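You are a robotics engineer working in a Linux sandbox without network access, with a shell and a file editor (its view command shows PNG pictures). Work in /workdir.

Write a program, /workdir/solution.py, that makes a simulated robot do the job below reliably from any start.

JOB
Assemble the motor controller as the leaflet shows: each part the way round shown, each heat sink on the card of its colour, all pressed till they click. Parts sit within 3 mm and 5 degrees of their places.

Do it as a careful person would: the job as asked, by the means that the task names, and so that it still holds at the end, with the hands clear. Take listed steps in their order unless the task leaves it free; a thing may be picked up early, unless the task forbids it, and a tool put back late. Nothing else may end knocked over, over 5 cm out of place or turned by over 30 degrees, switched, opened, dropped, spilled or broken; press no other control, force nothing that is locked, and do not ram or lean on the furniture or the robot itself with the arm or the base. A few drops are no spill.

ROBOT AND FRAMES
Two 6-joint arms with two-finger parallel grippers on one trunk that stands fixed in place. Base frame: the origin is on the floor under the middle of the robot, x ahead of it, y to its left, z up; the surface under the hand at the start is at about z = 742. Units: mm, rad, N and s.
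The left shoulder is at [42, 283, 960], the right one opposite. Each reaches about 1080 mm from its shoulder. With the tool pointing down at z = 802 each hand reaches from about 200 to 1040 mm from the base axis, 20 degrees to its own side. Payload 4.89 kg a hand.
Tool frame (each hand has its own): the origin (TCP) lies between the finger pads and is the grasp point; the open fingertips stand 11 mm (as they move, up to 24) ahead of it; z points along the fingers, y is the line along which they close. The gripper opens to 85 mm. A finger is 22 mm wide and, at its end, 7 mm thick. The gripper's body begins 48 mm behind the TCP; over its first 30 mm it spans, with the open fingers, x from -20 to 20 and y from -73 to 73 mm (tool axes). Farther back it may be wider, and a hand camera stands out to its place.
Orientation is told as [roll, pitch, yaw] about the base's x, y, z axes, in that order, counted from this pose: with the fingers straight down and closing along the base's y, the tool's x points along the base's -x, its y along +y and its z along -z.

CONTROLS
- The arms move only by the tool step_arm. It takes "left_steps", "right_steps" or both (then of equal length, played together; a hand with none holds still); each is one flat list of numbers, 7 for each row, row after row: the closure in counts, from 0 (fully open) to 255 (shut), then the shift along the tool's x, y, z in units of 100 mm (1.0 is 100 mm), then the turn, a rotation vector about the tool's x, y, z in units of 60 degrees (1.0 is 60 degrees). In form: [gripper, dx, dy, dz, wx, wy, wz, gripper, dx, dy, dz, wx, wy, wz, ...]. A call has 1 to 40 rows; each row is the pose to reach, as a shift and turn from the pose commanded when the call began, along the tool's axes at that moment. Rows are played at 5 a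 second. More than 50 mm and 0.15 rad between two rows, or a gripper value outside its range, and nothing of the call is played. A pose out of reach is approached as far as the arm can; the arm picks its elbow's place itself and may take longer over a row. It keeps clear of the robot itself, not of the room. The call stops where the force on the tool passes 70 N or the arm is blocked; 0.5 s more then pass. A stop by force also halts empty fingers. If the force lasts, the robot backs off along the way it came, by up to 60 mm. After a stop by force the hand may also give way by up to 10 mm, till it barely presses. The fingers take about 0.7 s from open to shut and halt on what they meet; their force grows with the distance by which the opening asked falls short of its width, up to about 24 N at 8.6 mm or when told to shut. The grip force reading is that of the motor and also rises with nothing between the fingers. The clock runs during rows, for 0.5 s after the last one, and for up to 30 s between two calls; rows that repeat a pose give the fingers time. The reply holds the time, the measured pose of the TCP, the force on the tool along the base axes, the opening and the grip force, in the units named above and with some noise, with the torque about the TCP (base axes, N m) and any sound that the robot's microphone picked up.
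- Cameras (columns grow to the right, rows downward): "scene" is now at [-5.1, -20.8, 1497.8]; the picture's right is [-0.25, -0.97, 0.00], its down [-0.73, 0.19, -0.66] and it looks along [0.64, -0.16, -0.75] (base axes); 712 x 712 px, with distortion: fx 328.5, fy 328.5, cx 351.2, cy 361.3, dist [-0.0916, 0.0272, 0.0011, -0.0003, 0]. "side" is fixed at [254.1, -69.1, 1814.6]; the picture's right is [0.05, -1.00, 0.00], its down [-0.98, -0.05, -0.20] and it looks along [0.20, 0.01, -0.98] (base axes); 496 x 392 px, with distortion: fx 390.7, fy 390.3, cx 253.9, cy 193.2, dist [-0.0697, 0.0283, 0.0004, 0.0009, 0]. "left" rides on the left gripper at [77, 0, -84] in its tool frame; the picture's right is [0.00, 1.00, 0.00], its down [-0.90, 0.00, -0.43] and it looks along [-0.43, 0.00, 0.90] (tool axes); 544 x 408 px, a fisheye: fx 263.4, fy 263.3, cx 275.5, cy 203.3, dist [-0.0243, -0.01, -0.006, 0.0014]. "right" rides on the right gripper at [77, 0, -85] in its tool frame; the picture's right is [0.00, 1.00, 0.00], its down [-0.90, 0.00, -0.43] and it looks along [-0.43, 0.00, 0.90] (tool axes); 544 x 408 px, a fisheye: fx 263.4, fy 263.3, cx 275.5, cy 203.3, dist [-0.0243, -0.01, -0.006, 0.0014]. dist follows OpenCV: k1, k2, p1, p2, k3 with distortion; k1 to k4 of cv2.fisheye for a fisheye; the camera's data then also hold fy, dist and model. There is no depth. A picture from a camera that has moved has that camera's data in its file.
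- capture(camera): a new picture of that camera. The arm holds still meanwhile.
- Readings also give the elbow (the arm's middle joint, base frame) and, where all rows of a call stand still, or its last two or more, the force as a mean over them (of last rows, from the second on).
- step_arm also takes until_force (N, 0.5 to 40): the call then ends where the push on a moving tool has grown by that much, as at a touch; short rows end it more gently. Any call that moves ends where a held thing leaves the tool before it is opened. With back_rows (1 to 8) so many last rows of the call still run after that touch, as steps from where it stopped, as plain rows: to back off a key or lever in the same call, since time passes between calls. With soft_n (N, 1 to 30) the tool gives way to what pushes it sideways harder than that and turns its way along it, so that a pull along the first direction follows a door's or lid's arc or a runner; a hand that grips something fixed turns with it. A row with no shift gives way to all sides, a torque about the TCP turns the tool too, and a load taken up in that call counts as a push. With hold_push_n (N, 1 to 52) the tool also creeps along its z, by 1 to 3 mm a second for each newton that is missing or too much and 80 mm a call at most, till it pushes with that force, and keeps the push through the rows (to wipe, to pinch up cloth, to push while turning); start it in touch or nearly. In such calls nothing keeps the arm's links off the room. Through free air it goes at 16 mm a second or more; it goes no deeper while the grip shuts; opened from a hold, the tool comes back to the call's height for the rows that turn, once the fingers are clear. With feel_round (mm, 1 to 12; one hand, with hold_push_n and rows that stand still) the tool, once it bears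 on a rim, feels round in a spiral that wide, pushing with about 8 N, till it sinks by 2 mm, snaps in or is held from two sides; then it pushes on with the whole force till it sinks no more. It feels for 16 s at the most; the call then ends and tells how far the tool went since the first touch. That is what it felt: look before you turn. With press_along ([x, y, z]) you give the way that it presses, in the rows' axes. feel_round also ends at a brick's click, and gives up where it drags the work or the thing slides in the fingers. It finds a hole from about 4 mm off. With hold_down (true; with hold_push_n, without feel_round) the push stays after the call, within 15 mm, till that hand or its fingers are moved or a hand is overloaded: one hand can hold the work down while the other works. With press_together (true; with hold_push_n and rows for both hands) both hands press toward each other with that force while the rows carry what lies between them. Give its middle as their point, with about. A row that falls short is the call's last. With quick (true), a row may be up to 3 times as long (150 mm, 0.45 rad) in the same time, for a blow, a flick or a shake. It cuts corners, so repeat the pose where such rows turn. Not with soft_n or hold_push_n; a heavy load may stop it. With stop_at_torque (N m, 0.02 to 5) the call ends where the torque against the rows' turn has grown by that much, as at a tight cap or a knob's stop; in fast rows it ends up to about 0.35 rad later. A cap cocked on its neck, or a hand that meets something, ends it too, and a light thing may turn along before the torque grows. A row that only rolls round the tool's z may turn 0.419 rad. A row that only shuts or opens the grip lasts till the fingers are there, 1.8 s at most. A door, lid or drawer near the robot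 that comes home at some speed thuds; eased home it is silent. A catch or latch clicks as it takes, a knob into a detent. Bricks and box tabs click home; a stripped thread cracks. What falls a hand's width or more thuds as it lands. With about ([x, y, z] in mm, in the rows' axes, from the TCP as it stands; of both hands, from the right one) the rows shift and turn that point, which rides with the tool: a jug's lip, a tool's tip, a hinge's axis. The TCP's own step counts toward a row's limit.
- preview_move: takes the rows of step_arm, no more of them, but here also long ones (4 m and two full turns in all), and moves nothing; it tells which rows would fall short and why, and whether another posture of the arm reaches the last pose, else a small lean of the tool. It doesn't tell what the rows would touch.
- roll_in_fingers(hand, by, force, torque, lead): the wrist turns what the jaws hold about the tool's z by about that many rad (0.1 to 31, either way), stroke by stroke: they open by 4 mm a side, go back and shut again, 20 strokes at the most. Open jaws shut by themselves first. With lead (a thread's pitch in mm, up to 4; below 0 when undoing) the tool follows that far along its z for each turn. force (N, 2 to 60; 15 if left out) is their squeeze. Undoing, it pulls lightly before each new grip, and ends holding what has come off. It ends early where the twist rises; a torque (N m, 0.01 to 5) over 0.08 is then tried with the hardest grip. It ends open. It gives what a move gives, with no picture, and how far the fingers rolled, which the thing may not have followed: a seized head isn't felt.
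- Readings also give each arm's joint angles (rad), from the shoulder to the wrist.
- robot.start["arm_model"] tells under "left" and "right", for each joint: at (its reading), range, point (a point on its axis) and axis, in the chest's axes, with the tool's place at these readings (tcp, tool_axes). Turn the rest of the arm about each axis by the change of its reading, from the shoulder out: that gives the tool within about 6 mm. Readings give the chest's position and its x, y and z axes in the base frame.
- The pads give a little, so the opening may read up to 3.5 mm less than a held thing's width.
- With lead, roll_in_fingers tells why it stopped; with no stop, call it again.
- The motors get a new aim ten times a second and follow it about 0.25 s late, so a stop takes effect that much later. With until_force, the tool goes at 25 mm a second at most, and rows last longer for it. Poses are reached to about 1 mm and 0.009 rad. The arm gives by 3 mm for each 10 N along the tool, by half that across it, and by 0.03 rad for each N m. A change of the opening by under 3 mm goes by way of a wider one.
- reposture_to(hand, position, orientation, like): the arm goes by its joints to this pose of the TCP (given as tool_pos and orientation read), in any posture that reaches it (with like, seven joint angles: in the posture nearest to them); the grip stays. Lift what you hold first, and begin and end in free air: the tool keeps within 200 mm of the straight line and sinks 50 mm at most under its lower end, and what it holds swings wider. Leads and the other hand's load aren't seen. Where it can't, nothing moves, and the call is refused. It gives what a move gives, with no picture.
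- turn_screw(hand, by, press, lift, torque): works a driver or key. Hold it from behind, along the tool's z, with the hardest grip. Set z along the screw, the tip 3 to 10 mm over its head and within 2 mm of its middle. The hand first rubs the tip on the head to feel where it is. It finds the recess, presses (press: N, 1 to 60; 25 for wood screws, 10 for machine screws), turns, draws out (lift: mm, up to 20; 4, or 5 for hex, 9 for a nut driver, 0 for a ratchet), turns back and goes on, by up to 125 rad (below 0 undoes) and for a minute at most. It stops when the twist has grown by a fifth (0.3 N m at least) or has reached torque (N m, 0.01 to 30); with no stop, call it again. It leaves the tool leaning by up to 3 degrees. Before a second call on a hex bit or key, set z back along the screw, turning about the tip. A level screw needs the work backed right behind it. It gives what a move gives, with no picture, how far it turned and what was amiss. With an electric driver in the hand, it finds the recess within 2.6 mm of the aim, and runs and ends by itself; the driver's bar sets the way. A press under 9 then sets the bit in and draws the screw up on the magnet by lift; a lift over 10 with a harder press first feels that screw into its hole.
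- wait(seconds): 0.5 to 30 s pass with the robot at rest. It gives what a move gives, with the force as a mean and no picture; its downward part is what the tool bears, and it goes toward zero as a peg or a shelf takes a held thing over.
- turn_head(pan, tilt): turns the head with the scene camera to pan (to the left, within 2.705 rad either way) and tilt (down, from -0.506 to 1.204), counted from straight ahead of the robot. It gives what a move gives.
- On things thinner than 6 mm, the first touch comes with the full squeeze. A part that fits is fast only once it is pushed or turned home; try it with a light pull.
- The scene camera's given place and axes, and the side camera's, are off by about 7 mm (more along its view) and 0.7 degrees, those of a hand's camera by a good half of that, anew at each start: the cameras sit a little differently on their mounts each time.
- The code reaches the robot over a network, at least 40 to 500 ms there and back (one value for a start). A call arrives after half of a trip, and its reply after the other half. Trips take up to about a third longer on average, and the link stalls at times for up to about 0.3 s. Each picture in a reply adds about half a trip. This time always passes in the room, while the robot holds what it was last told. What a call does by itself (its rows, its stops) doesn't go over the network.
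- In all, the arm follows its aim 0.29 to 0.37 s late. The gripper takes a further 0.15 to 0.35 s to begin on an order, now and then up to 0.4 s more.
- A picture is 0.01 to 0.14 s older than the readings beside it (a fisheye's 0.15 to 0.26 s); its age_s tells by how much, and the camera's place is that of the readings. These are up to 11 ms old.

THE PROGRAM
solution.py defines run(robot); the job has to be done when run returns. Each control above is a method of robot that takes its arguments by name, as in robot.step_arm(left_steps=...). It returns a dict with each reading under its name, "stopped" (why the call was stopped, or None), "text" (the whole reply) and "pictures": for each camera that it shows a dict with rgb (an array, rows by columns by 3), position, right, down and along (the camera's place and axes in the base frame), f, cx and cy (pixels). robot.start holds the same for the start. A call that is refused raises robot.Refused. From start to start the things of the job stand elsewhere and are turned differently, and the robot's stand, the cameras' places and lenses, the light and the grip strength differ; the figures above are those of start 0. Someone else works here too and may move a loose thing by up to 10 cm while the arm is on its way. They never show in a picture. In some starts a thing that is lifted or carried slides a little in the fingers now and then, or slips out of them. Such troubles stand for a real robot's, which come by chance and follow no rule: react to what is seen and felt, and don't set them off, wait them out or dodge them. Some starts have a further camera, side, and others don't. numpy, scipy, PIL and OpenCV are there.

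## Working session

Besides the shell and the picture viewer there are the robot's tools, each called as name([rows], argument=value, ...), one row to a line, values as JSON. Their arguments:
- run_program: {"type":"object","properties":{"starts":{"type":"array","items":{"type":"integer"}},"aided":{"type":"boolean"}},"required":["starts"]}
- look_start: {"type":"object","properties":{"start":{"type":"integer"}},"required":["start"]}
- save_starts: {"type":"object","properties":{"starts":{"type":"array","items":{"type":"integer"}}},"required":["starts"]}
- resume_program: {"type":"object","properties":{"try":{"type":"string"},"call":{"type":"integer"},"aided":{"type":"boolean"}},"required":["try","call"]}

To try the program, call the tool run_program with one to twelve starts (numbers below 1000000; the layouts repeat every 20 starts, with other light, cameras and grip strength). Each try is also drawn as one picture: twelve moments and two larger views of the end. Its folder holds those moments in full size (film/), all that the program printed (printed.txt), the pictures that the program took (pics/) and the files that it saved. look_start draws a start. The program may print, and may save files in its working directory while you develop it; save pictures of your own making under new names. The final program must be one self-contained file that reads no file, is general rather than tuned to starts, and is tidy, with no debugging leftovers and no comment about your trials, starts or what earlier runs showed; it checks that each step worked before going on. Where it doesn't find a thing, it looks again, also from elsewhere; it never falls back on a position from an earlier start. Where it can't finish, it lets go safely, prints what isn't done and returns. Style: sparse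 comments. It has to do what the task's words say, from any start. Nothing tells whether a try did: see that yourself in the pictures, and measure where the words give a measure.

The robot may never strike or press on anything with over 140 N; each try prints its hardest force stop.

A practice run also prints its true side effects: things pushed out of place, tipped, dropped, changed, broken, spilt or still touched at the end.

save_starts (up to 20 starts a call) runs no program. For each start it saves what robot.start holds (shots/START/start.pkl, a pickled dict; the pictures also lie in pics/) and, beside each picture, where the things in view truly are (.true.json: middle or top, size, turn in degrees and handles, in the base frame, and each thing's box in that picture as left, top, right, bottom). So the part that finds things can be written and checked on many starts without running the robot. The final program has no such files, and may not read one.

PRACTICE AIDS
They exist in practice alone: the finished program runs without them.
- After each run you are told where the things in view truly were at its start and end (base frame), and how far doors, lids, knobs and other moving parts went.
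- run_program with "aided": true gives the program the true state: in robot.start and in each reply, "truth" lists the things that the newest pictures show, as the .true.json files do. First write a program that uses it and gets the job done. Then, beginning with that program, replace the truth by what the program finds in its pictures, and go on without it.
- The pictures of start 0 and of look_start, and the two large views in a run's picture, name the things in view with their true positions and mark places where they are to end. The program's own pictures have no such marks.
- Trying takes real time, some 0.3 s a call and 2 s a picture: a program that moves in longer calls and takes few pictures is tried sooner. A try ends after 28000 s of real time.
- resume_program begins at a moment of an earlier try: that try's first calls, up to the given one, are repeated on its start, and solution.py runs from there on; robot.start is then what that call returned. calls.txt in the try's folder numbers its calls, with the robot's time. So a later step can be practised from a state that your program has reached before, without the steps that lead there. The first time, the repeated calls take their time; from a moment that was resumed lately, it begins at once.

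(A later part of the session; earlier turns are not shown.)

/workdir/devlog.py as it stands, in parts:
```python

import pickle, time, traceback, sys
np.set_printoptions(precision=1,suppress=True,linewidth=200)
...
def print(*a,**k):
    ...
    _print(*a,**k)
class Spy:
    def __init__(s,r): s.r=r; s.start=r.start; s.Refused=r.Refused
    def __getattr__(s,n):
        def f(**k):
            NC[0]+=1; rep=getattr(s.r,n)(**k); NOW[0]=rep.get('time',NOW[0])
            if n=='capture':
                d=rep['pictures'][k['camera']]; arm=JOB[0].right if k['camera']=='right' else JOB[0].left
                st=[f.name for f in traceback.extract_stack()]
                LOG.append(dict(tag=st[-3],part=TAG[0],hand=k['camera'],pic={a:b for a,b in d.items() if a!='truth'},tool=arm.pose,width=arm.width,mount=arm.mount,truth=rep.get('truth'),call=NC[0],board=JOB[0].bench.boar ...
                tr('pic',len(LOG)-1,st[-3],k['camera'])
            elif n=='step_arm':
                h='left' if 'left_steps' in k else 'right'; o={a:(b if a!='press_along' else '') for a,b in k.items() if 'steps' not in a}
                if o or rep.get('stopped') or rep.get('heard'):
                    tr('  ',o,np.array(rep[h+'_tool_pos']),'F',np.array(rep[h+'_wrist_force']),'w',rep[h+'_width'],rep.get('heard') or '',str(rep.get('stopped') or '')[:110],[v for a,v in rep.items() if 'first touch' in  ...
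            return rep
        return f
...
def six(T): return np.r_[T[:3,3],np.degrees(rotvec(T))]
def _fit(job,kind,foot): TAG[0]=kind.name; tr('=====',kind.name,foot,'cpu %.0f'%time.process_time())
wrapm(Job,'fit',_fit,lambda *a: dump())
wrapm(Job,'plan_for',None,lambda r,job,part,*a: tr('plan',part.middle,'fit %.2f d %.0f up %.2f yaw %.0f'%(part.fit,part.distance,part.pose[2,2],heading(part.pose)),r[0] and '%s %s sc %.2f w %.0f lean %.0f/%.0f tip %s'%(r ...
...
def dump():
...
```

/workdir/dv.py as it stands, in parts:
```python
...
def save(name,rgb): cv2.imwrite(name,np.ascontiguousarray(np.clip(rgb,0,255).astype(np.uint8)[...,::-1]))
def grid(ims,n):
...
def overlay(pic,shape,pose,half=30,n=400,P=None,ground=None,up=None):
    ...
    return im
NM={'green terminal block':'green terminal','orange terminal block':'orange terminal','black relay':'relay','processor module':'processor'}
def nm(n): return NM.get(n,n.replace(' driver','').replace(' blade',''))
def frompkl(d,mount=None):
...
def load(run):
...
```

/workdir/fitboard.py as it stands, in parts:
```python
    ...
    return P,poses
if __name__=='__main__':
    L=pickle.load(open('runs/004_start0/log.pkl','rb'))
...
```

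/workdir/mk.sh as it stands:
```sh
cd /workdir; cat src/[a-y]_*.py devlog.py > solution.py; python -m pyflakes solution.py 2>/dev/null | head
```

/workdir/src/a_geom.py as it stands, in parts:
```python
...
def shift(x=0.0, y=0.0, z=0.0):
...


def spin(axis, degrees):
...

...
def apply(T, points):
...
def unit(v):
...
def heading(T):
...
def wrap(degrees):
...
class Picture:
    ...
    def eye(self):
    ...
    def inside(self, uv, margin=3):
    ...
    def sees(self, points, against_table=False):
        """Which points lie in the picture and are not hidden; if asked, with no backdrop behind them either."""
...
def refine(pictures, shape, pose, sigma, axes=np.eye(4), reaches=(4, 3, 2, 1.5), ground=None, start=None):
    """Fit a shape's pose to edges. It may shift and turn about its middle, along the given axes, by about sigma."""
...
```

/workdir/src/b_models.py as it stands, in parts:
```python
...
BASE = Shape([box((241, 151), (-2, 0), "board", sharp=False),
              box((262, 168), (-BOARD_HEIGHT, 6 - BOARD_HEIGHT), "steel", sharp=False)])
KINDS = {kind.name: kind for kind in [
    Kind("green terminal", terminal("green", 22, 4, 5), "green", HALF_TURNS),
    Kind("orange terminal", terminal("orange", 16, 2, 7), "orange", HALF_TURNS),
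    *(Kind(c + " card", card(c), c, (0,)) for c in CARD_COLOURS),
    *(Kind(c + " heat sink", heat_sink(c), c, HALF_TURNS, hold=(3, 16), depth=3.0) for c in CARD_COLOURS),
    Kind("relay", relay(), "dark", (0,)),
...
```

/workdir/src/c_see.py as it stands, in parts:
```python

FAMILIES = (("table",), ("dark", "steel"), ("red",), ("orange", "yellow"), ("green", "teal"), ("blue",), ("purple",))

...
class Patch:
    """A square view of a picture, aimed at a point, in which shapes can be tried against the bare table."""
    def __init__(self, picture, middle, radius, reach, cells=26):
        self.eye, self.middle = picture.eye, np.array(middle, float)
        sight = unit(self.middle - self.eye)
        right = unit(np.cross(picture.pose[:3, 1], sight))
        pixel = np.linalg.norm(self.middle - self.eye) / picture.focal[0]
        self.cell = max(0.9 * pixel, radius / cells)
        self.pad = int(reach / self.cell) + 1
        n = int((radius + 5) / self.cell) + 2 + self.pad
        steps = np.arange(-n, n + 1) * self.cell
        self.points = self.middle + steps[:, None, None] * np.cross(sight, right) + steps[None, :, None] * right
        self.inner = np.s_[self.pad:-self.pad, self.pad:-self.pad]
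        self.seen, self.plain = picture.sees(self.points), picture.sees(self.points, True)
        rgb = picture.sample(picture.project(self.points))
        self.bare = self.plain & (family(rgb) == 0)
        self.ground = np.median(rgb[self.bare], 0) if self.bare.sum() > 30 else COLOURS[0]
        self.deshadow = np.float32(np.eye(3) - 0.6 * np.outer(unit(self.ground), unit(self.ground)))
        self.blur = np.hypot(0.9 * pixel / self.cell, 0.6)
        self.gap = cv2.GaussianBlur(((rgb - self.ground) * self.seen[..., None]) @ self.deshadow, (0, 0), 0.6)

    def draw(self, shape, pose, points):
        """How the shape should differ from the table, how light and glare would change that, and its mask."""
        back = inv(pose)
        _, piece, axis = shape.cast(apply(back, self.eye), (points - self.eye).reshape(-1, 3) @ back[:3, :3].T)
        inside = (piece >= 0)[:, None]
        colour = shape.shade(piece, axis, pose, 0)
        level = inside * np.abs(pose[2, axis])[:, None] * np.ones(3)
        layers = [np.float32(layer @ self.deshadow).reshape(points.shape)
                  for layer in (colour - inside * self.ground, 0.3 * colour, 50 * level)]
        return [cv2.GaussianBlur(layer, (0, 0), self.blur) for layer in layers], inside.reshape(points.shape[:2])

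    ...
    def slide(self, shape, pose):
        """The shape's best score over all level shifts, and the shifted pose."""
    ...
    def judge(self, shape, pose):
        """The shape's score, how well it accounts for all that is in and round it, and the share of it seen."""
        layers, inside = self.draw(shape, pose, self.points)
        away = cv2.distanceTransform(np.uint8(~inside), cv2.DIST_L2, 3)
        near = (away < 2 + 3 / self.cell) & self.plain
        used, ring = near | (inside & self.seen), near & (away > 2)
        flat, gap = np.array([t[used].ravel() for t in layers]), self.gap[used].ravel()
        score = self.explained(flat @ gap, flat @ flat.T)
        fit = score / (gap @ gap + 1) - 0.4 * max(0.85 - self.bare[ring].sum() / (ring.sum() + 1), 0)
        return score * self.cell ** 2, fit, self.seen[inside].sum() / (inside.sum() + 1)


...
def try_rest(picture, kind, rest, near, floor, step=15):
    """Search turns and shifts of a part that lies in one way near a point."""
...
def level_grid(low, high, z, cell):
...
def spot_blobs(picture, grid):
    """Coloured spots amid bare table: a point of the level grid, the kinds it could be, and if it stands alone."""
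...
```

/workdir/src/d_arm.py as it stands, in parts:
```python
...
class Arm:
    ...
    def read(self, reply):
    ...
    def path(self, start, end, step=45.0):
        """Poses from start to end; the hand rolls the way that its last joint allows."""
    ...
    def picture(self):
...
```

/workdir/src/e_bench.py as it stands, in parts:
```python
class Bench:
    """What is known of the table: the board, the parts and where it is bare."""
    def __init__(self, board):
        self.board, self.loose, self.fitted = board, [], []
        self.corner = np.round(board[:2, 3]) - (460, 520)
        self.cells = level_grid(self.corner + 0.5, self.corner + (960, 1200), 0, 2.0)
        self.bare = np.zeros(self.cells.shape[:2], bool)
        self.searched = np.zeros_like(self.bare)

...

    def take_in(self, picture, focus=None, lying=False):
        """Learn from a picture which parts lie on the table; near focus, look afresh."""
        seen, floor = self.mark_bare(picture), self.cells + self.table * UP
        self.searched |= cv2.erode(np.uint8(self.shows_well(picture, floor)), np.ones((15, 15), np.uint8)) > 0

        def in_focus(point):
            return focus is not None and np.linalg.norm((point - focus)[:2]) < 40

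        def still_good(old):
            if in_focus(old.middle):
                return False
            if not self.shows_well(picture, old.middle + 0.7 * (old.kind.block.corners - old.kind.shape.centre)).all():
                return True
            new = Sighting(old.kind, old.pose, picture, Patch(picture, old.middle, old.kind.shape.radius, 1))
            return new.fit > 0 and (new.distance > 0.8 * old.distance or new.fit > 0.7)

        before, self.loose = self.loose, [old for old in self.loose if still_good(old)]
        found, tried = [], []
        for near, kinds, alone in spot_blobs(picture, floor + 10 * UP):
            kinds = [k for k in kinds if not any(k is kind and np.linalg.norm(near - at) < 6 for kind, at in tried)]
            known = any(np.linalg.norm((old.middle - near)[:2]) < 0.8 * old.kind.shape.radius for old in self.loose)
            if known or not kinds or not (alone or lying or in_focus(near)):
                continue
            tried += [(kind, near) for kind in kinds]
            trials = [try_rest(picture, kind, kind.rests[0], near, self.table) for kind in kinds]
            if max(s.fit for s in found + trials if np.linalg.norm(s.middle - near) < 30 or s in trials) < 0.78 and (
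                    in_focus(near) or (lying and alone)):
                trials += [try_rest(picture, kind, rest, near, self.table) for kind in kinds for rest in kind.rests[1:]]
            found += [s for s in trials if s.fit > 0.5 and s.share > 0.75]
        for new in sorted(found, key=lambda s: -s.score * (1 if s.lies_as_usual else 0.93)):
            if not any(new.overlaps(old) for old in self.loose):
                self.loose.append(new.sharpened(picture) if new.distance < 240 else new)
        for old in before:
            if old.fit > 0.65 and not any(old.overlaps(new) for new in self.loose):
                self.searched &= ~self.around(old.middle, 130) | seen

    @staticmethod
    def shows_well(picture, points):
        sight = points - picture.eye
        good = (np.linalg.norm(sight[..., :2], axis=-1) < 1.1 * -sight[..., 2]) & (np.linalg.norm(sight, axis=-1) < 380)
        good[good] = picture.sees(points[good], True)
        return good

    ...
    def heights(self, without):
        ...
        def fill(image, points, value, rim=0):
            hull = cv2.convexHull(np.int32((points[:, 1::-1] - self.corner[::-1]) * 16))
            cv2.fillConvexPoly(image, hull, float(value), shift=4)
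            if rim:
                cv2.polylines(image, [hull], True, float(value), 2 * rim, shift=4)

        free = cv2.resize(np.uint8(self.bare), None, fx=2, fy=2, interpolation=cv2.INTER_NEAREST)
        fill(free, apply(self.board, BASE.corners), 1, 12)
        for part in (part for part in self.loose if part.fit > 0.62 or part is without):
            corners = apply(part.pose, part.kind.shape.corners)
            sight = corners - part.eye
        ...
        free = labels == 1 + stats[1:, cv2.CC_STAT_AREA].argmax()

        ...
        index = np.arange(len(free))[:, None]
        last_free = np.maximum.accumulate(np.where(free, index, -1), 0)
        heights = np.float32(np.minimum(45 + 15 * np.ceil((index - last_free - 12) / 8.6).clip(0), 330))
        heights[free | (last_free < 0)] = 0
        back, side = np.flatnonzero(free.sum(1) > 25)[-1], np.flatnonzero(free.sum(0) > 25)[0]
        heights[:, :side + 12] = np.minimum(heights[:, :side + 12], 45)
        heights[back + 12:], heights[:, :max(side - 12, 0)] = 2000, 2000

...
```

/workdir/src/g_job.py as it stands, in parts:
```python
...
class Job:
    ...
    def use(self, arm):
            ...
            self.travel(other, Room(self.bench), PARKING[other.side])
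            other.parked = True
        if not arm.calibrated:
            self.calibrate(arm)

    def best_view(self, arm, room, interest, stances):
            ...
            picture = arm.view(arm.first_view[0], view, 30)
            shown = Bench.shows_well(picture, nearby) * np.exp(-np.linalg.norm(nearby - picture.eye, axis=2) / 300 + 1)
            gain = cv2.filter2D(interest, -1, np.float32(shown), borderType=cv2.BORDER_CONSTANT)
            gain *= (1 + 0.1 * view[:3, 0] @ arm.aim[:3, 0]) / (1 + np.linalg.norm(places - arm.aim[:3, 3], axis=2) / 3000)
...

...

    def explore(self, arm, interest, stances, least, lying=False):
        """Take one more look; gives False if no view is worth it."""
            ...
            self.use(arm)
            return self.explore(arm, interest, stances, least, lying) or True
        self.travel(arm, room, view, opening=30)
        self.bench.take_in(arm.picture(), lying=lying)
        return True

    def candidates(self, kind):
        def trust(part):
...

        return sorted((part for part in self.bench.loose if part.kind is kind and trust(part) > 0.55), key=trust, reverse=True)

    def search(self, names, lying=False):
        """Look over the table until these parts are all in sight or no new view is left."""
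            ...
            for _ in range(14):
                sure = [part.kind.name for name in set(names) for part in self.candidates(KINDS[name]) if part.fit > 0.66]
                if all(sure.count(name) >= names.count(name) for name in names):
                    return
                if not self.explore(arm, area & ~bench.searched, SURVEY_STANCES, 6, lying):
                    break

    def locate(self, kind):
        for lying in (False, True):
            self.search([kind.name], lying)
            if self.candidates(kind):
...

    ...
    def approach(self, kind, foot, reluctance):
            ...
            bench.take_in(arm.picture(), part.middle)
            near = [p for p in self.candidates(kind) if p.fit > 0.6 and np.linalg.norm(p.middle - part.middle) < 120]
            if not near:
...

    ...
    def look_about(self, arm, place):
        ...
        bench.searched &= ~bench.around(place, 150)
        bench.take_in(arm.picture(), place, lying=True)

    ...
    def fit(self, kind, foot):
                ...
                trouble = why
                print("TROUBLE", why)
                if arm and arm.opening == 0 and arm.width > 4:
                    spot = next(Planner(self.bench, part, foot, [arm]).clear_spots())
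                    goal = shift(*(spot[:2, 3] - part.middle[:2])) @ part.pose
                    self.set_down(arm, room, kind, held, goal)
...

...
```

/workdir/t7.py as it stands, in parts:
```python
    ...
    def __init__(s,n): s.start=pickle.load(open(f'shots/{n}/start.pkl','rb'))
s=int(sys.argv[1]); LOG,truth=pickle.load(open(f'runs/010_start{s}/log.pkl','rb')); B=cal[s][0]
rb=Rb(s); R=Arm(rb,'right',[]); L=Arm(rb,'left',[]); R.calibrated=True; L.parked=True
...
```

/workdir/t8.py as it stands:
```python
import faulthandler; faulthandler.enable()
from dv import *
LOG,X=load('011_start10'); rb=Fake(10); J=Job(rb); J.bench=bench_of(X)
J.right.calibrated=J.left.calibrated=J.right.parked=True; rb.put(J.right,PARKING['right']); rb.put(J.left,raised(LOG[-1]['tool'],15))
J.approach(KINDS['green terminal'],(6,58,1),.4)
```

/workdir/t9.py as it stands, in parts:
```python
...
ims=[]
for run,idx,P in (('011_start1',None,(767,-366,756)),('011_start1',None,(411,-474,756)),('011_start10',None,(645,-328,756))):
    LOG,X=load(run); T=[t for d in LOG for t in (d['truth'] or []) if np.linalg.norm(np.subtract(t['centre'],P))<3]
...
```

View /workdir/v/a.png

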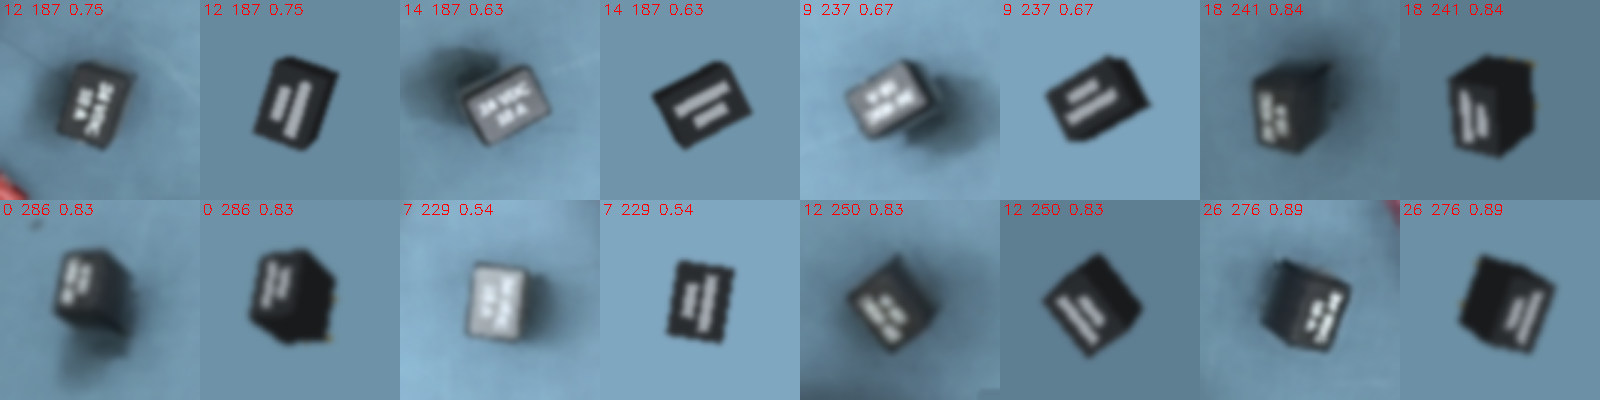

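```bash
cd /workdir && python - <<'E'
s=open('src/c_see.py').read()
s=s.replace('''        self.deshadow = np.float32(np.eye(3) - 0.6 * np.outer(unit(self.ground), unit(self.ground)))
        self.blur = np.hypot(0.9 * pixel / self.cell, 0.6)
        self.gap = cv2.GaussianBlur(((rgb - self.ground) * self.seen[..., None]) @ self.deshadow, (0, 0), 0.6)
''','''        self.blur = np.hypot(0.9 * pixel / self.cell, 0.6)
        self.gap = self.filtered((rgb - self.ground) * self.seen[..., None], 0.6)

    def filtered(self, image, blur):
        """An image softened, and with little left of slow changes in brightness, such as shadows."""
        image, grey = cv2.GaussianBlur(np.float32(image), (0, 0), blur), np.float32(unit(self.ground))
        bright = image @ grey
        slow = cv2.GaussianBlur(bright, (0, 0), HP * self.blur, borderType=cv2.BORDER_CONSTANT)
        return image - (WA * bright + WB * slow)[..., None] * grey
''')
s=s.replace('''        layers = [np.float32(layer @ self.deshadow).reshape(points.shape)
                  for layer in (colour - inside * self.ground, 0.3 * colour, 50 * level)]
        return [cv2.GaussianBlur(layer, (0, 0), self.blur) for layer in layers], inside.reshape(points.shape[:2])''','''        layers = colour - inside * self.ground, 0.3 * colour, 50 * level
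        return [self.filtered(layer.reshape(points.shape), self.blur) for layer in layers], inside.reshape(points.shape[:2])''')
s=s.replace('''        used, ring = near | (inside & self.seen), near & (away > 2)
''','''        ring = near & (away > 2)
        used = (near | (inside & self.seen)) & ~(ring & self.bare)
''')
s=s.replace("FAMILIES = (","HP, WA, WB = 3, 0.3, 0.5\nFAMILIES = (",1)
open('src/c_see.py','w').write(s)

s=open('src/e_bench.py').read()
s=s.replace("self.board, self.loose, self.fitted = board, [], []","self.board, self.loose, self.fitted, self.upset = board, [], [], set()")
s=s.replace("def take_in(self, picture, focus=None, lying=False):","def take_in(self, picture, focus=None, thorough=False):")
s=s.replace('''        self.searched |= cv2.erode(np.uint8(self.shows_well(picture, floor)), np.ones((15, 15), np.uint8)) > 0
''','''        self.searched |= cv2.erode(np.uint8(self.shows_well(picture, floor, False)), np.ones((17, 17), np.uint8)) > 0
''')
s=s.replace("def shows_well(picture, points):","def shows_well(picture, points, against_table=True):").replace("picture.sees(points[good], True)","picture.sees(points[good], against_table)")
a=s.index('            if known or not kinds'); b=s.index('        for new in sorted(found')
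s=s[:a]+'''            if known or not (alone or thorough or in_focus(near)):
                continue
            tried += [(kind, near) for kind in kinds]
            for kind in kinds:
                rests = kind.rests if kind in self.upset or (thorough and alone) else kind.rests[:1]
                trials = [try_rest(picture, kind, rest, near, self.table) for rest in rests]
                found += [s for s in trials if s.fit > 0.45 and s.share > 0.75]
'''+s[b:]
s=s.replace('''        last_free = np.maximum.accumulate(np.where(free, index, -1), 0)
        heights = np.float32(np.minimum(45 + 15 * np.ceil((index - last_free - 12) / 8.6).clip(0), 330))
''','''        last_free = np.maximum.accumulate(np.where(free, index, -1), 0)
        next_free = np.minimum.accumulate(np.where(free, index, 2000)[::-1], 0)[::-1]
        heights = np.minimum(24 + 1.75 * (index - last_free), (next_free - last_free) ** 2 / 70).clip(30, 330)
        heights = np.float32(15 * np.ceil(heights / 15))
''')
open('src/e_bench.py','w').write(s)
E
cat > t5.py <<'E'
from dv import *
import dv
from multiprocessing import Pool
cal=pickle.load(open('cal.pkl','rb'))
def data():
    for s in (1,6,10,19):
        LOG,truth=pickle.load(open(f'runs/010_start{s}/log.pkl','rb'))
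        for i,d in enumerate(LOG):
            if d['hand']=='right' and d['tag']!='start': d.update(mount=cal[s][1],board=cal[s][0],fitted=[],truth=truth); yield f'010_{s}_{i}',d
    for run in ('011_start1','011_start10'):
        LOG,X=load(run)
        for i,d in enumerate(LOG):
            if d['tag']!='insert' and (i<20 or i%3==0 or d['tag']=='approach'): d['board']=X['board']; yield f'{run}_{i}',d
D=dict(data())
def job(k):
    cv2.setNumThreads(1); d=D[k]; p=frompkl(d); b=Bench(d['board']); b.fitted=[(KINDS[n],f) for n,f in d['fitted']]; t=time.time()
    b.take_in(p); T=[t for t in d['truth'] if t['centre'][2]<760]; out=[]
    for tt in T:
        c=np.array(tt['centre']); n=nm(tt['name']); K=KINDS[n]
        if not Bench.shows_well(p,c+K.shape.radius*np.array([[0,0,0],[1,0,0],[-1,0,0],[0,1,0],[0,-1,0]])).all(): continue
        m=[q for q in b.loose if np.linalg.norm(q.middle-c)<18]; ok=[q for q in m if q.kind is K]
        if not ok: out.append(('miss',k,n,c,[(q.kind.name,round(q.fit,2)) for q in m])); continue
        q=ok[0]; e=wrap(heading(q.pose)-tt['yaw'])
        if len(K.turns)>1 or (n=='relay' and q.distance>215): e=wrap(2*e)/2
        out.append(('ok',k,n,c,q.fit,abs(e),np.linalg.norm((q.middle-c)[:2]),q.distance))
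    for q in b.loose:
        if not any(np.linalg.norm(q.middle-t['centre'])<18 for t in T): out.append(('extra',k,q.kind.name,q.middle,q.fit))
    return out+[('time',time.time()-t)]
if __name__=='__main__':
    if len(sys.argv)>1: dv.HP,dv.WA,dv.WB=map(float,sys.argv[1:4])
    with Pool(2) as P: R=sum(P.map(job,list(D),1),[])
    print(len(D),'pictures, s each',np.mean([r[1] for r in R if r[0]=='time']))
    print('miss',[(r[1],r[2],r[4]) for r in R if r[0]=='miss'])
    print('turned',[(r[1],r[2],round(r[5])) for r in R if r[0]=='ok' and r[5]>12])
    for n in ('terminal','card','sink','relay','fuse','processor'):
        a=np.array([r[4:] for r in R if r[0]=='ok' and n in r[2]]); c=a[a[:,3]<215]
        print(n,len(a),'fit',np.percentile(a[:,0],[0,10,50]),'close',len(c),'fit',np.percentile(c[:,0],[0,50]),'yaw',np.percentile(c[:,1],[50,100]),'xy',np.percentile(c[:,2],[50,100]))
    ims=[]
    for r in sorted([r for r in R if r[0]=='extra'],key=lambda r:(r[2],r[4])):
        if r[2] in('knob','display') and r[4]>.8: continue
        im=overlay(frompkl(D[r[1]]),None,None,40,100,P=r[3]); cv2.putText(im,f'{r[4]:.2f} {r[2]}',(2,12),0,.4,(255,0,0),1); ims.append(im)
    for r in R:
        if r[0]=='miss': im=overlay(frompkl(D[r[1]]),None,None,40,100,P=r[3]); cv2.putText(im,f'MISS {r[2]}',(2,12),0,.4,(0,0,255),1); ims.append(im)
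    save('v/a.png',grid(ims[-144:],16))
E
export OMP_NUM_THREADS=1 OPENBLAS_NUM_THREADS=1; time python t5.py
```

```text
128 pictures, s each 6.71459286659956
miss [('010_1_8', 'blue card', []), ('010_1_12', 'relay', []), ('010_6_13', 'blue card', []), ('010_6_13', 'green terminal', []), ('010_10_8', 'orange terminal', [('knob', np.float64(0.69))]), ('010_10_12', 'purple card', []), ('010_10_13', 'purple card', [])]
turned []
terminal 110 fit [0.67 0.75 0.84] close 39 fit [0.69 0.84] yaw [0.51 1.86] xy [0.52 1.4 ]
card 40 fit [0.45 0.56 0.66] close 15 fit [0.45 0.64] yaw [0.22 0.57] xy [0.79 1.42]
sink 72 fit [0.75 0.81 0.88] close 17 fit [0.78 0.85] yaw [0.59 2.53] xy [0.53 1.54]
relay 78 fit [0.36 0.54 0.73] close 22 fit [0.36 0.65] yaw [0.72 3.99] xy [0.76 1.74]
fuse 48 fit [0.85 0.87 0.91] close 11 fit [0.87 0.92] yaw [0.58 1.29] xy [0.36 0.75]
processor 6 fit [0.75 0.76 0.81] close 3 fit [0.75 0.81] yaw [0.23 0.61] xy [0.57 0.64]
real	7m12.983s
user	14m6.065s
sys	0m5.805s
```

View /workdir/v/a.png

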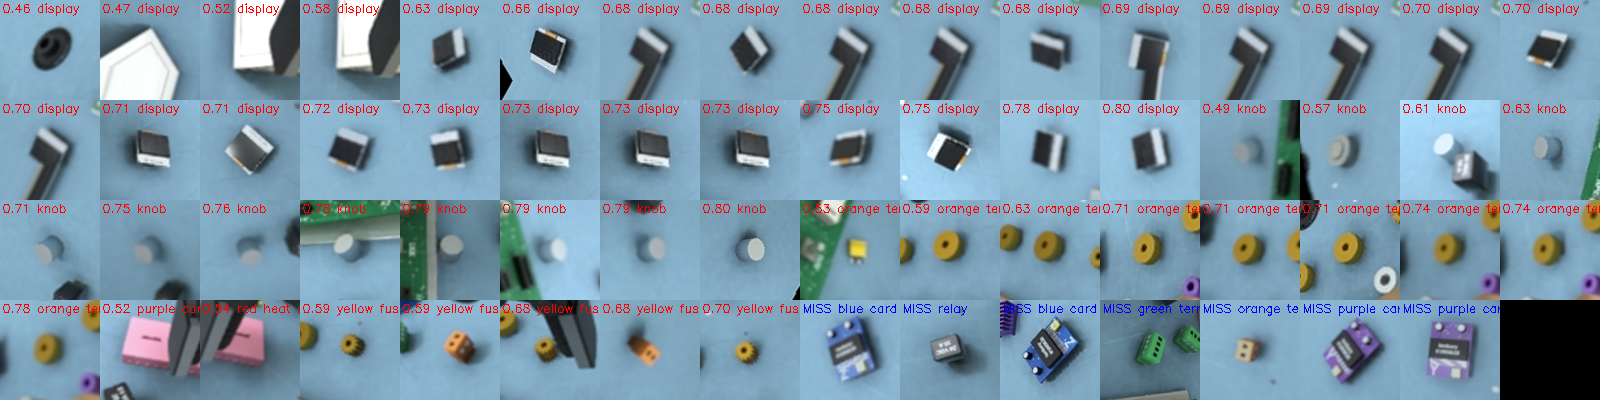

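```bash
cd /workdir && python - <<'E'
s=open('src/c_see.py').read()
s=s.replace("HP, WA, WB = 3, 0.3, 0.5","HP, WA, WB, BL = 3, 0.3, 0.5, 0.6")
s=s.replace("np.hypot(0.9 * pixel / self.cell, 0.6)","np.hypot(0.9 * pixel / self.cell, BL)").replace("self.seen[..., None], 0.6)","self.seen[..., None], BL)")
open('src/c_see.py','w').write(s)
E
cat > t6.py <<'E'
from dv import *
import dv,t5,os
from multiprocessing import Pool
D=t5.D
def pic(k):
    d=D[k]; p=frompkl(d); b=Bench(d['board']); p.backdrops=[(BASE,b.board)]; return p
def job(k):
    cv2.setNumThreads(1); d=D[k]; p=pic(k); out=[]
    for tt in d['truth']:
        c=np.array(tt['centre']); n=nm(tt['name']); K=KINDS[n]
        if c[2]>760 or not Bench.shows_well(p,c+K.shape.radius*np.array([[0,0,0],[1,0,0],[-1,0,0],[0,1,0],[0,-1,0]])).all(): continue
        if 'fuse' in n: pose=try_rest(p,K,K.rests[0],c,742).pose
        else: pose=shift(c[0],c[1],742)@spin('z',tt['yaw'])
        pa=Patch(p,c,K.shape.radius,4); pose=refine([p],K.shape,pa.slide(K.shape,pose)[1],(1,1,.1,.003,.003,.02),reaches=(2,1.5),ground=pa.ground)[0]
        out.append((k,n,pose,True))
    g=level_grid(d['board'][:2,3]+(-330,400),d['board'][:2,3]+(330,680),752,2.0)
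    for near,kinds,alone in spot_blobs(p,g):
        if alone and Bench.shows_well(p,near[None])[0]:
            for K in kinds:
                s=try_rest(p,K,K.rests[0],near,742)
                if s.fit>.3 and s.share>.75: out.append((k,K.name,s.pose,False))
    return out
def ev(par):
    cv2.setNumThreads(1); dv.HP,dv.WA,dv.WB,dv.BL=par; rows={}; last=None
    for k,n,pose,ok in S:
        if k!=last: p=pic(k); last=k
        K=KINDS[n]; pa=Patch(p,apply(pose,K.shape.centre),K.shape.radius,1)
        rows.setdefault(n.split()[-1],([],[]))[not ok].append(pa.judge(K.shape,pose)[1])
    return str(par)+'\n'+'; '.join(f'{n} {np.percentile(a or [0],[0,5,50])} F {np.percentile(b or [0],[90,100])}' for n,(a,b) in rows.items())
if __name__=='__main__':
    if not os.path.exists('sight.pkl'):
        with Pool(2) as P: pickle.dump(sum(P.map(job,list(D),1),[]),open('sight.pkl','wb'))
    S=pickle.load(open('sight.pkl','rb'))
    with Pool(2) as P:
        for r in P.map(ev,eval(sys.argv[1]),1): print(r)
E
export OMP_NUM_THREADS=1 OPENBLAS_NUM_THREADS=1; time python t6.py "[(3,.3,.5,.6),(3,.6,0,.6),(3,.4,0,.6),(3,.4,0,1.2),(4,.3,.3,1.2),(4,.2,.2,1.6)]"
```

```text
(3, 0.3, 0.5, 0.6)
relay [0.35 0.54 0.73] F [0. 0.]; terminal [0.52 0.73 0.85] F [0.72 0.72]; fuse [0.86 0.87 0.91] F [0.73 0.73]; sink [0.75 0.8  0.88] F [0. 0.]; card [0.41 0.45 0.66] F [0. 0.]; processor [0.75 0.76 0.82] F [0. 0.]; knob [0. 0. 0.] F [0.44 0.44]
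(3, 0.6, 0, 0.6)
relay [0.64 0.7  0.87] F [0. 0.]; terminal [0.54 0.78 0.88] F [0.79 0.81]; fuse [0.87 0.88 0.94] F [0.79 0.8 ]; sink [0.86 0.89 0.94] F [0. 0.]; card [0.61 0.64 0.83] F [0. 0.]; processor [0.78 0.79 0.84] F [0. 0.]; knob [0. 0. 0.] F [0.55 0.55]
(3, 0.4, 0, 0.6)
relay [0.56 0.63 0.87] F [0. 0.]; terminal [0.57 0.7  0.86] F [0.8  0.82]; fuse [0.85 0.85 0.9 ] F [0.79 0.83]; sink [0.84 0.87 0.94] F [0. 0.]; card [0.6  0.66 0.83] F [0. 0.]; processor [0.75 0.76 0.82] F [0. 0.]; knob [0. 0. 0.] F [0.57 0.57]
(3, 0.4, 0, 1.2)
relay [0.63 0.7  0.9 ] F [0. 0.]; terminal [0.61 0.73 0.88] F [0.83 0.85]; fuse [0.86 0.87 0.92] F [0.82 0.84]; sink [0.87 0.89 0.95] F [0. 0.]; card [0.65 0.72 0.87] F [0. 0.]; processor [0.78 0.79 0.83] F [0. 0.]; knob [0. 0. 0.] F [0.61 0.61]
(4, 0.3, 0.3, 1.2)
relay [0.58 0.66 0.86] F [0. 0.]; terminal [0.55 0.71 0.86] F [0.79 0.8 ]; fuse [0.85 0.86 0.91] F [0.79 0.81]; sink [0.82 0.87 0.93] F [0. 0.]; card [0.58 0.63 0.82] F [0. 0.]; processor [0.77 0.78 0.83] F [0. 0.]; knob [0. 0. 0.] F [0.55 0.56]
(4, 0.2, 0.2, 1.6)
relay [0.63 0.71 0.9 ] F [0. 0.]; terminal [0.62 0.69 0.88] F [0.83 0.85]; fuse [0.84 0.85 0.9 ] F [0.82 0.85]; sink [0.85 0.89 0.95] F [0. 0.]; card [0.63 0.71 0.86] F [0. 0.]; processor [0.77 0.78 0.82] F [0. 0.]; knob [0. 0. 0.] F [0.62 0.63]
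real	1m0.931s
user	1m52.870s
sys	0m2.669s
```

```bash
cd /workdir && python - <<'E'
s=open('src/c_see.py').read()
s=s.replace("HP, WA, WB, BL = 3, 0.3, 0.5, 0.6\n","")
a=s.index('        self.blur = np.hypot'); b=s.index('    def draw(')
s=s[:a]+'''        self.blur = np.hypot(0.9 * pixel / self.cell, 0.8)
        self.deshadow = np.eye(3) - 0.6 * np.outer(unit(self.ground), unit(self.ground))
        self.gap = self.filtered((rgb - self.ground) * self.seen[..., None], 0.8)

    def filtered(self, image, blur):
        return cv2.GaussianBlur(np.float32(image @ self.deshadow), (0, 0), blur)

'''+s[b:]
open('src/c_see.py','w').write(s)
s=open('src/e_bench.py').read()
s=s.replace("s.fit > 0.45","s.fit > 0.5").replace("part.fit > 0.62","part.fit > 0.6")
open('src/e_bench.py','w').write(s)
s=open('src/g_job.py').read()
s=s.replace('''            other.parked = True
        if not arm.calibrated:''','''        other.parked, arm.parked = True, False
        if not arm.calibrated:''')
s=s.replace('''            shown = Bench.shows_well(picture, nearby) * np.exp(-np.linalg.norm(nearby - picture.eye, axis=2) / 300 + 1)
''','''            shown = cv2.erode(np.uint8(Bench.shows_well(picture, nearby)), np.ones((3, 3), np.uint8))
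            shown = shown * np.exp(1 - np.linalg.norm(nearby - picture.eye, axis=2) / 300)
''')
s=s.replace("least, lying=False):","least, thorough=False):").replace("least, lying) or True","least, thorough) or True").replace("arm.picture(), lying=lying)","arm.picture(), thorough=thorough)")
s=s.replace("def search(self, names, lying=False)","def search(self, names, thorough=False)").replace("SURVEY_STANCES, 6, lying)","SURVEY_STANCES, 10, thorough)").replace("part.fit > 0.66]","part.fit > 0.6]")
s=s.replace('''        for lying in (False, True):
            self.search([kind.name], lying)''','''        for thorough in (False, True):
            self.search([kind.name], thorough)''')
s=s.replace("trust(part) > 0.55","trust(part) > 0.5").replace("if p.fit > 0.6 and np","if p.fit > 0.55 and np")
s=s.replace("bench.take_in(arm.picture(), place, lying=True)","bench.take_in(arm.picture(), place)")
s=s.replace('''                print("TROUBLE", why)
''','''                print("TROUBLE", why)
                if arm:
                    self.bench.upset.add(kind)
''')
open('src/g_job.py','w').write(s)
s=open('devlog.py').read()
s=s.replace("import pickle,","import resource, pickle,").replace("'cpu %.0f'%time.process_time())\nwrapm","'cpu %.0f'%time.process_time(),resource.getrusage(0).ru_maxrss>>10)\nwrapm")
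s=s.replace("str(rep.get('stopped') or '')[:110]","short(rep.get('stopped'))").replace("class Spy:","""def short(t):
    t=str(t or '').split('hand): ')[-1].split('; the commanded')[0]
    return 'touch' if 'changed by as much' in t else t[:90]
class Spy:""").replace("o={a:(b if a!='press_along' else '') for a,b in k.items() if 'steps' not in a}","o=' '.join('%s=%s'%(a[:4],b) for a,b in k.items() if 'steps' not in a and a!='press_along')")
open('devlog.py','w').write(s)
E
sh mk.sh; python t8.py
```

```text
left 24 [ 400.  430. 1070.] [ 0.  0. -0.] 278
right 25 [ 746.2  -434.9   837.82] [  0.  30. 150.] 278
```

run_program(starts=[1,10,0], aided=true)

```text
start 1: the program ran to its end; ended at 1752 s after 614 calls; force stops 0; side effects: none; picture: runs/012_start1/film.png
truly, at the start (base frame, mm): red driver card middle [420.0, 2.0, 750.0], turned -81.0 degrees; red heat sink middle [669.0, 91.0, 750.0], turned 78.0 degrees; purple driver card middle [532.0, 53.0, 750.0], turned 104.0 degrees; purple heat sink middle [700.0, -47.0, 750.0], turned 58.0 degrees; blue driver card middle [436.0, -110.0, 750.0], turned -51.0 degrees; blue heat sink middle [494.0, -235.0, 750.0], turned -54.0 degrees; green terminal block middle [794.0, -305.0, 752.0], turned 117.0 degrees; green terminal block middle [447.0, -267.0, 752.0], turned -153.0 degrees; green terminal block middle [484.0, -468.0, 752.0], turned -53.0 degrees; orange terminal block middle [440.0, -339.0, 752.0], turned 168.0 degrees; black relay middle [602.0, -419.0, 756.0], turned 40.0 degrees; black relay middle [767.0, -366.0, 756.0], turned 6.0 degrees; black relay middle [411.0, -474.0, 756.0], turned 157.0 degrees; red blade fuse middle [819.0, -388.0, 744.0], turned -104.0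 degrees; yellow blade fuse middle [505.0, -304.0, 744.0], turned 28.0 degrees; processor module middle [902.0, 29.0, 749.0], turned 47.0 degrees
truly, at the end (base frame, mm): red driver card middle [627.0, -160.0, 772.0], turned -90.0 degrees; red heat sink middle [627.0, -160.0, 784.0], turned 90.0 degrees; purple driver card middle [627.0, -208.0, 772.0], turned -90.0 degrees; purple heat sink middle [627.0, -208.0, 784.0], turned 90.0 degrees; blue driver card middle [627.0, -256.0, 772.0], turned -90.0 degrees; blue heat sink middle [627.0, -256.0, 784.0], turned -90.0 degrees; green terminal block middle [673.0, -160.0, 775.0], turned 90.0 degrees; green terminal block middle [673.0, -256.0, 775.0], turned -90.0 degrees; green terminal block middle [673.0, -208.0, 775.0], turned -90.0 degrees; orange terminal block middle [673.0, -326.0, 775.0], turned 90.0 degrees; black relay middle [635.0, -304.0, 779.0], turned -90.0 degrees; black relay middle [563.0, -304.0, 779.0], turned -90.0 degrees; black relay middle [599.0, -304.0, 779.0], turned -90.0 degrees; red blade fuse middle [635.0, -348.0, 776.0], turned 90.0 degrees; yellow blade fuse middle [603.0, -348.0, 776.0], turned 90.0 degrees; processor module middle [902.0, 29.0, 749.0], turned 47.0 degrees
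TROUBLE the fingers missed the green terminal
TROUBLE the relay is not where it was seen
TROUBLE the relay is not where it was seen
TROUBLE no relay is in sight
TROUBLE no room to grip the processor
TROUBLE no room to grip the processor
TROUBLE no room to grip the processor
TROUBLE no room to grip the processor
TROUBLE no room to grip the processor
TROUBLE no room to grip the processor
TROUBLE no room to grip the processor
TROUBLE no room to grip the processor
TROUBLE no room to grip the processor
TROUBLE no room to grip the processor
GAVE UP processor no room to grip the processor

start 10: the program ran to its end; ended at 1510 s after 558 calls; force stops 1, the hardest at 70 N; side effects: none; picture: runs/012_start10/film.png
truly, at the start (base frame, mm): red driver card middle [714.0, -179.0, 750.0], turned 19.0 degrees; red heat sink middle [558.0, 76.0, 750.0], turned -57.0 degrees; purple driver card middle [486.0, 108.0, 750.0], turned -78.0 degrees; purple heat sink middle [729.0, 99.0, 750.0], turned -80.0 degrees; blue driver card middle [729.0, 19.0, 750.0], turned -104.0 degrees; blue heat sink middle [620.0, 46.0, 750.0], turned -166.0 degrees; green terminal block middle [500.0, -326.0, 752.0], turned -111.0 degrees; green terminal block middle [453.0, -225.0, 752.0], turned -109.0 degrees; green terminal block middle [775.0, -451.0, 752.0], turned -123.0 degrees; orange terminal block middle [382.0, -70.0, 752.0], turned 177.0 degrees; black relay middle [645.0, -328.0, 756.0], turned -146.0 degrees; black relay middle [569.0, -349.0, 756.0], turned -6.0 degrees; black relay middle [399.0, -258.0, 756.0], turned -118.0 degrees; red blade fuse middle [716.0, -59.0, 744.0], turned 121.0 degrees; yellow blade fuse middle [764.0, -400.0,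 744.0], turned -71.0 degrees; processor module middle [662.0, 162.0, 749.0], turned -21.0 degrees
truly, at the end (base frame, mm): red driver card middle [577.0, -60.0, 773.0], turned -90.0 degrees; red heat sink middle [577.0, -60.0, 784.0], turned -90.0 degrees; purple driver card middle [577.0, -108.0, 772.0], turned -90.0 degrees; purple heat sink middle [577.0, -108.0, 784.0], turned -90.0 degrees; blue driver card middle [577.0, -156.0, 773.0], turned -90.0 degrees; blue heat sink middle [577.0, -156.0, 784.0], turned -90.0 degrees; green terminal block middle [623.0, -60.0, 775.0], turned -90.0 degrees; green terminal block middle [623.0, -108.0, 775.0], turned -90.0 degrees; green terminal block middle [623.0, -156.0, 775.0], turned -90.0 degrees; orange terminal block middle [623.0, -226.0, 775.0], turned 89.0 degrees; black relay middle [585.0, -204.0, 779.0], turned -89.0 degrees; black relay middle [569.0, -349.0, 756.0], turned -6.0 degrees; black relay middle [549.0, -204.0, 779.0], turned -90.0 degrees; red blade fuse middle [585.0, -248.0, 776.0], turned -90.0 degrees; yellow blade fuse middle [525.0, 61.0, 744.0], turned 90.0 degrees; processor module middle [515.0, -61.0, 774.0], turned -90.0 degrees
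TROUBLE the fingers missed the purple heat sink
TROUBLE the relay is not where it was seen
TROUBLE the relay is not where it was seen
TROUBLE the relay is not where it was seen
TROUBLE the relay is not where it was seen
TROUBLE the relay is not where it was seen
TROUBLE the relay is not where it was seen
TROUBLE the relay is not where it was seen
TROUBLE the relay is not where it was seen
TROUBLE the relay is not where it was seen
TROUBLE the relay is not where it was seen
GAVE UP relay the relay is not where it was seen
TROUBLE stopped on the way: stopped in row 4 (right hand): the held thing left the tool; the commanded pose is now the measured one
TROUBLE the yellow fuse is not where it was seen
TROUBLE the yellow fuse is not where it was seen
TROUBLE the yellow fuse is not where it was seen
TROUBLE the yellow fuse is not where it was seen
TROUBLE the yellow fuse is not where it was seen
TROUBLE the yellow fuse is not where it was seen
TROUBLE the yellow fuse is not where it was seen
TROUBLE the yellow fuse is not where it was seen
TROUBLE the yellow fuse is not where it was seen
GAVE UP yellow fuse the yellow fuse is not where it was seen
TROUBLE the fingers missed the processor
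TROUBLE the fingers missed the processor
TROUBLE the fingers missed the processor
TROUBLE the fingers missed the processor
TROUBLE the fingers missed the processor
TROUBLE a finger met something over the processor

start 0: the program ran to its end; ended at 1181 s after 500 calls; force stops 0; side effects: none; picture: runs/012_start0/film.png
truly, at the start (base frame, mm): red driver card middle [466.0, 174.0, 750.0], turned 159.0 degrees; red heat sink middle [421.0, -173.0, 750.0], turned -33.0 degrees; purple driver card middle [744.0, 144.0, 750.0], turned -69.0 degrees; purple heat sink middle [641.0, 131.0, 750.0], turned 22.0 degrees; blue driver card middle [377.0, -42.0, 750.0], turned -62.0 degrees; blue heat sink middle [745.0, -42.0, 750.0], turned 82.0 degrees; green terminal block middle [445.0, -81.0, 752.0], turned 51.0 degrees; green terminal block middle [666.0, -59.0, 752.0], turned -160.0 degrees; green terminal block middle [710.0, -100.0, 752.0], turned 30.0 degrees; orange terminal block middle [558.0, -371.0, 752.0], turned 103.0 degrees; black relay middle [727.0, -447.0, 756.0], turned -72.0 degrees; black relay middle [447.0, -243.0, 756.0], turned -28.0 degrees; black relay middle [684.0, -222.0, 756.0], turned -63.0 degrees; red blade fuse middle [720.0, -167.0, 744.0], turned 115.0 degrees; yellow blade fuse middle [582.0, 105.0, 744.0], turned 123.0 degrees; processor module middle [475.0, 100.0, 749.0], turned -152.0 degrees
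truly, at the end (base frame, mm): red driver card middle [577.0, -60.0, 772.0], turned -90.0 degrees; red heat sink middle [577.0, -60.0, 784.0], turned -90.0 degrees; purple driver card middle [577.0, -108.0, 772.0], turned -90.0 degrees; purple heat sink middle [577.0, -108.0, 784.0], turned 90.0 degrees; blue driver card middle [577.0, -156.0, 772.0], turned -90.0 degrees; blue heat sink middle [577.0, -156.0, 784.0], turned 90.0 degrees; green terminal block middle [623.0, -156.0, 775.0], turned 90.0 degrees; green terminal block middle [623.0, -108.0, 775.0], turned -90.0 degrees; green terminal block middle [623.0, -60.0, 775.0], turned 90.0 degrees; orange terminal block middle [623.0, -226.0, 775.0], turned 90.0 degrees; black relay middle [585.0, -204.0, 779.0], turned -90.0 degrees; black relay middle [513.0, -204.0, 779.0], turned -90.0 degrees; black relay middle [549.0, -204.0, 779.0], turned -90.0 degrees; red blade fuse middle [585.0, -248.0, 775.0], turned 90.0 degrees; yellow blade fuse middle [553.0, -248.0, 776.0], turned 90.0 degrees; processor module middle [473.0, 111.0, 749.0], turned -154.0 degrees
TROUBLE the fingers missed the processor
TROUBLE the fingers missed the processor
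TROUBLE the fingers missed the processor
TROUBLE the fingers missed the processor
TROUBLE the fingers missed the processor
TROUBLE the fingers missed the processor
TROUBLE the fingers missed the processor
TROUBLE the fingers missed the processor
TROUBLE the fingers missed the processor
TROUBLE the fingers missed the processor
GAVE UP processor the fingers missed the processor
```

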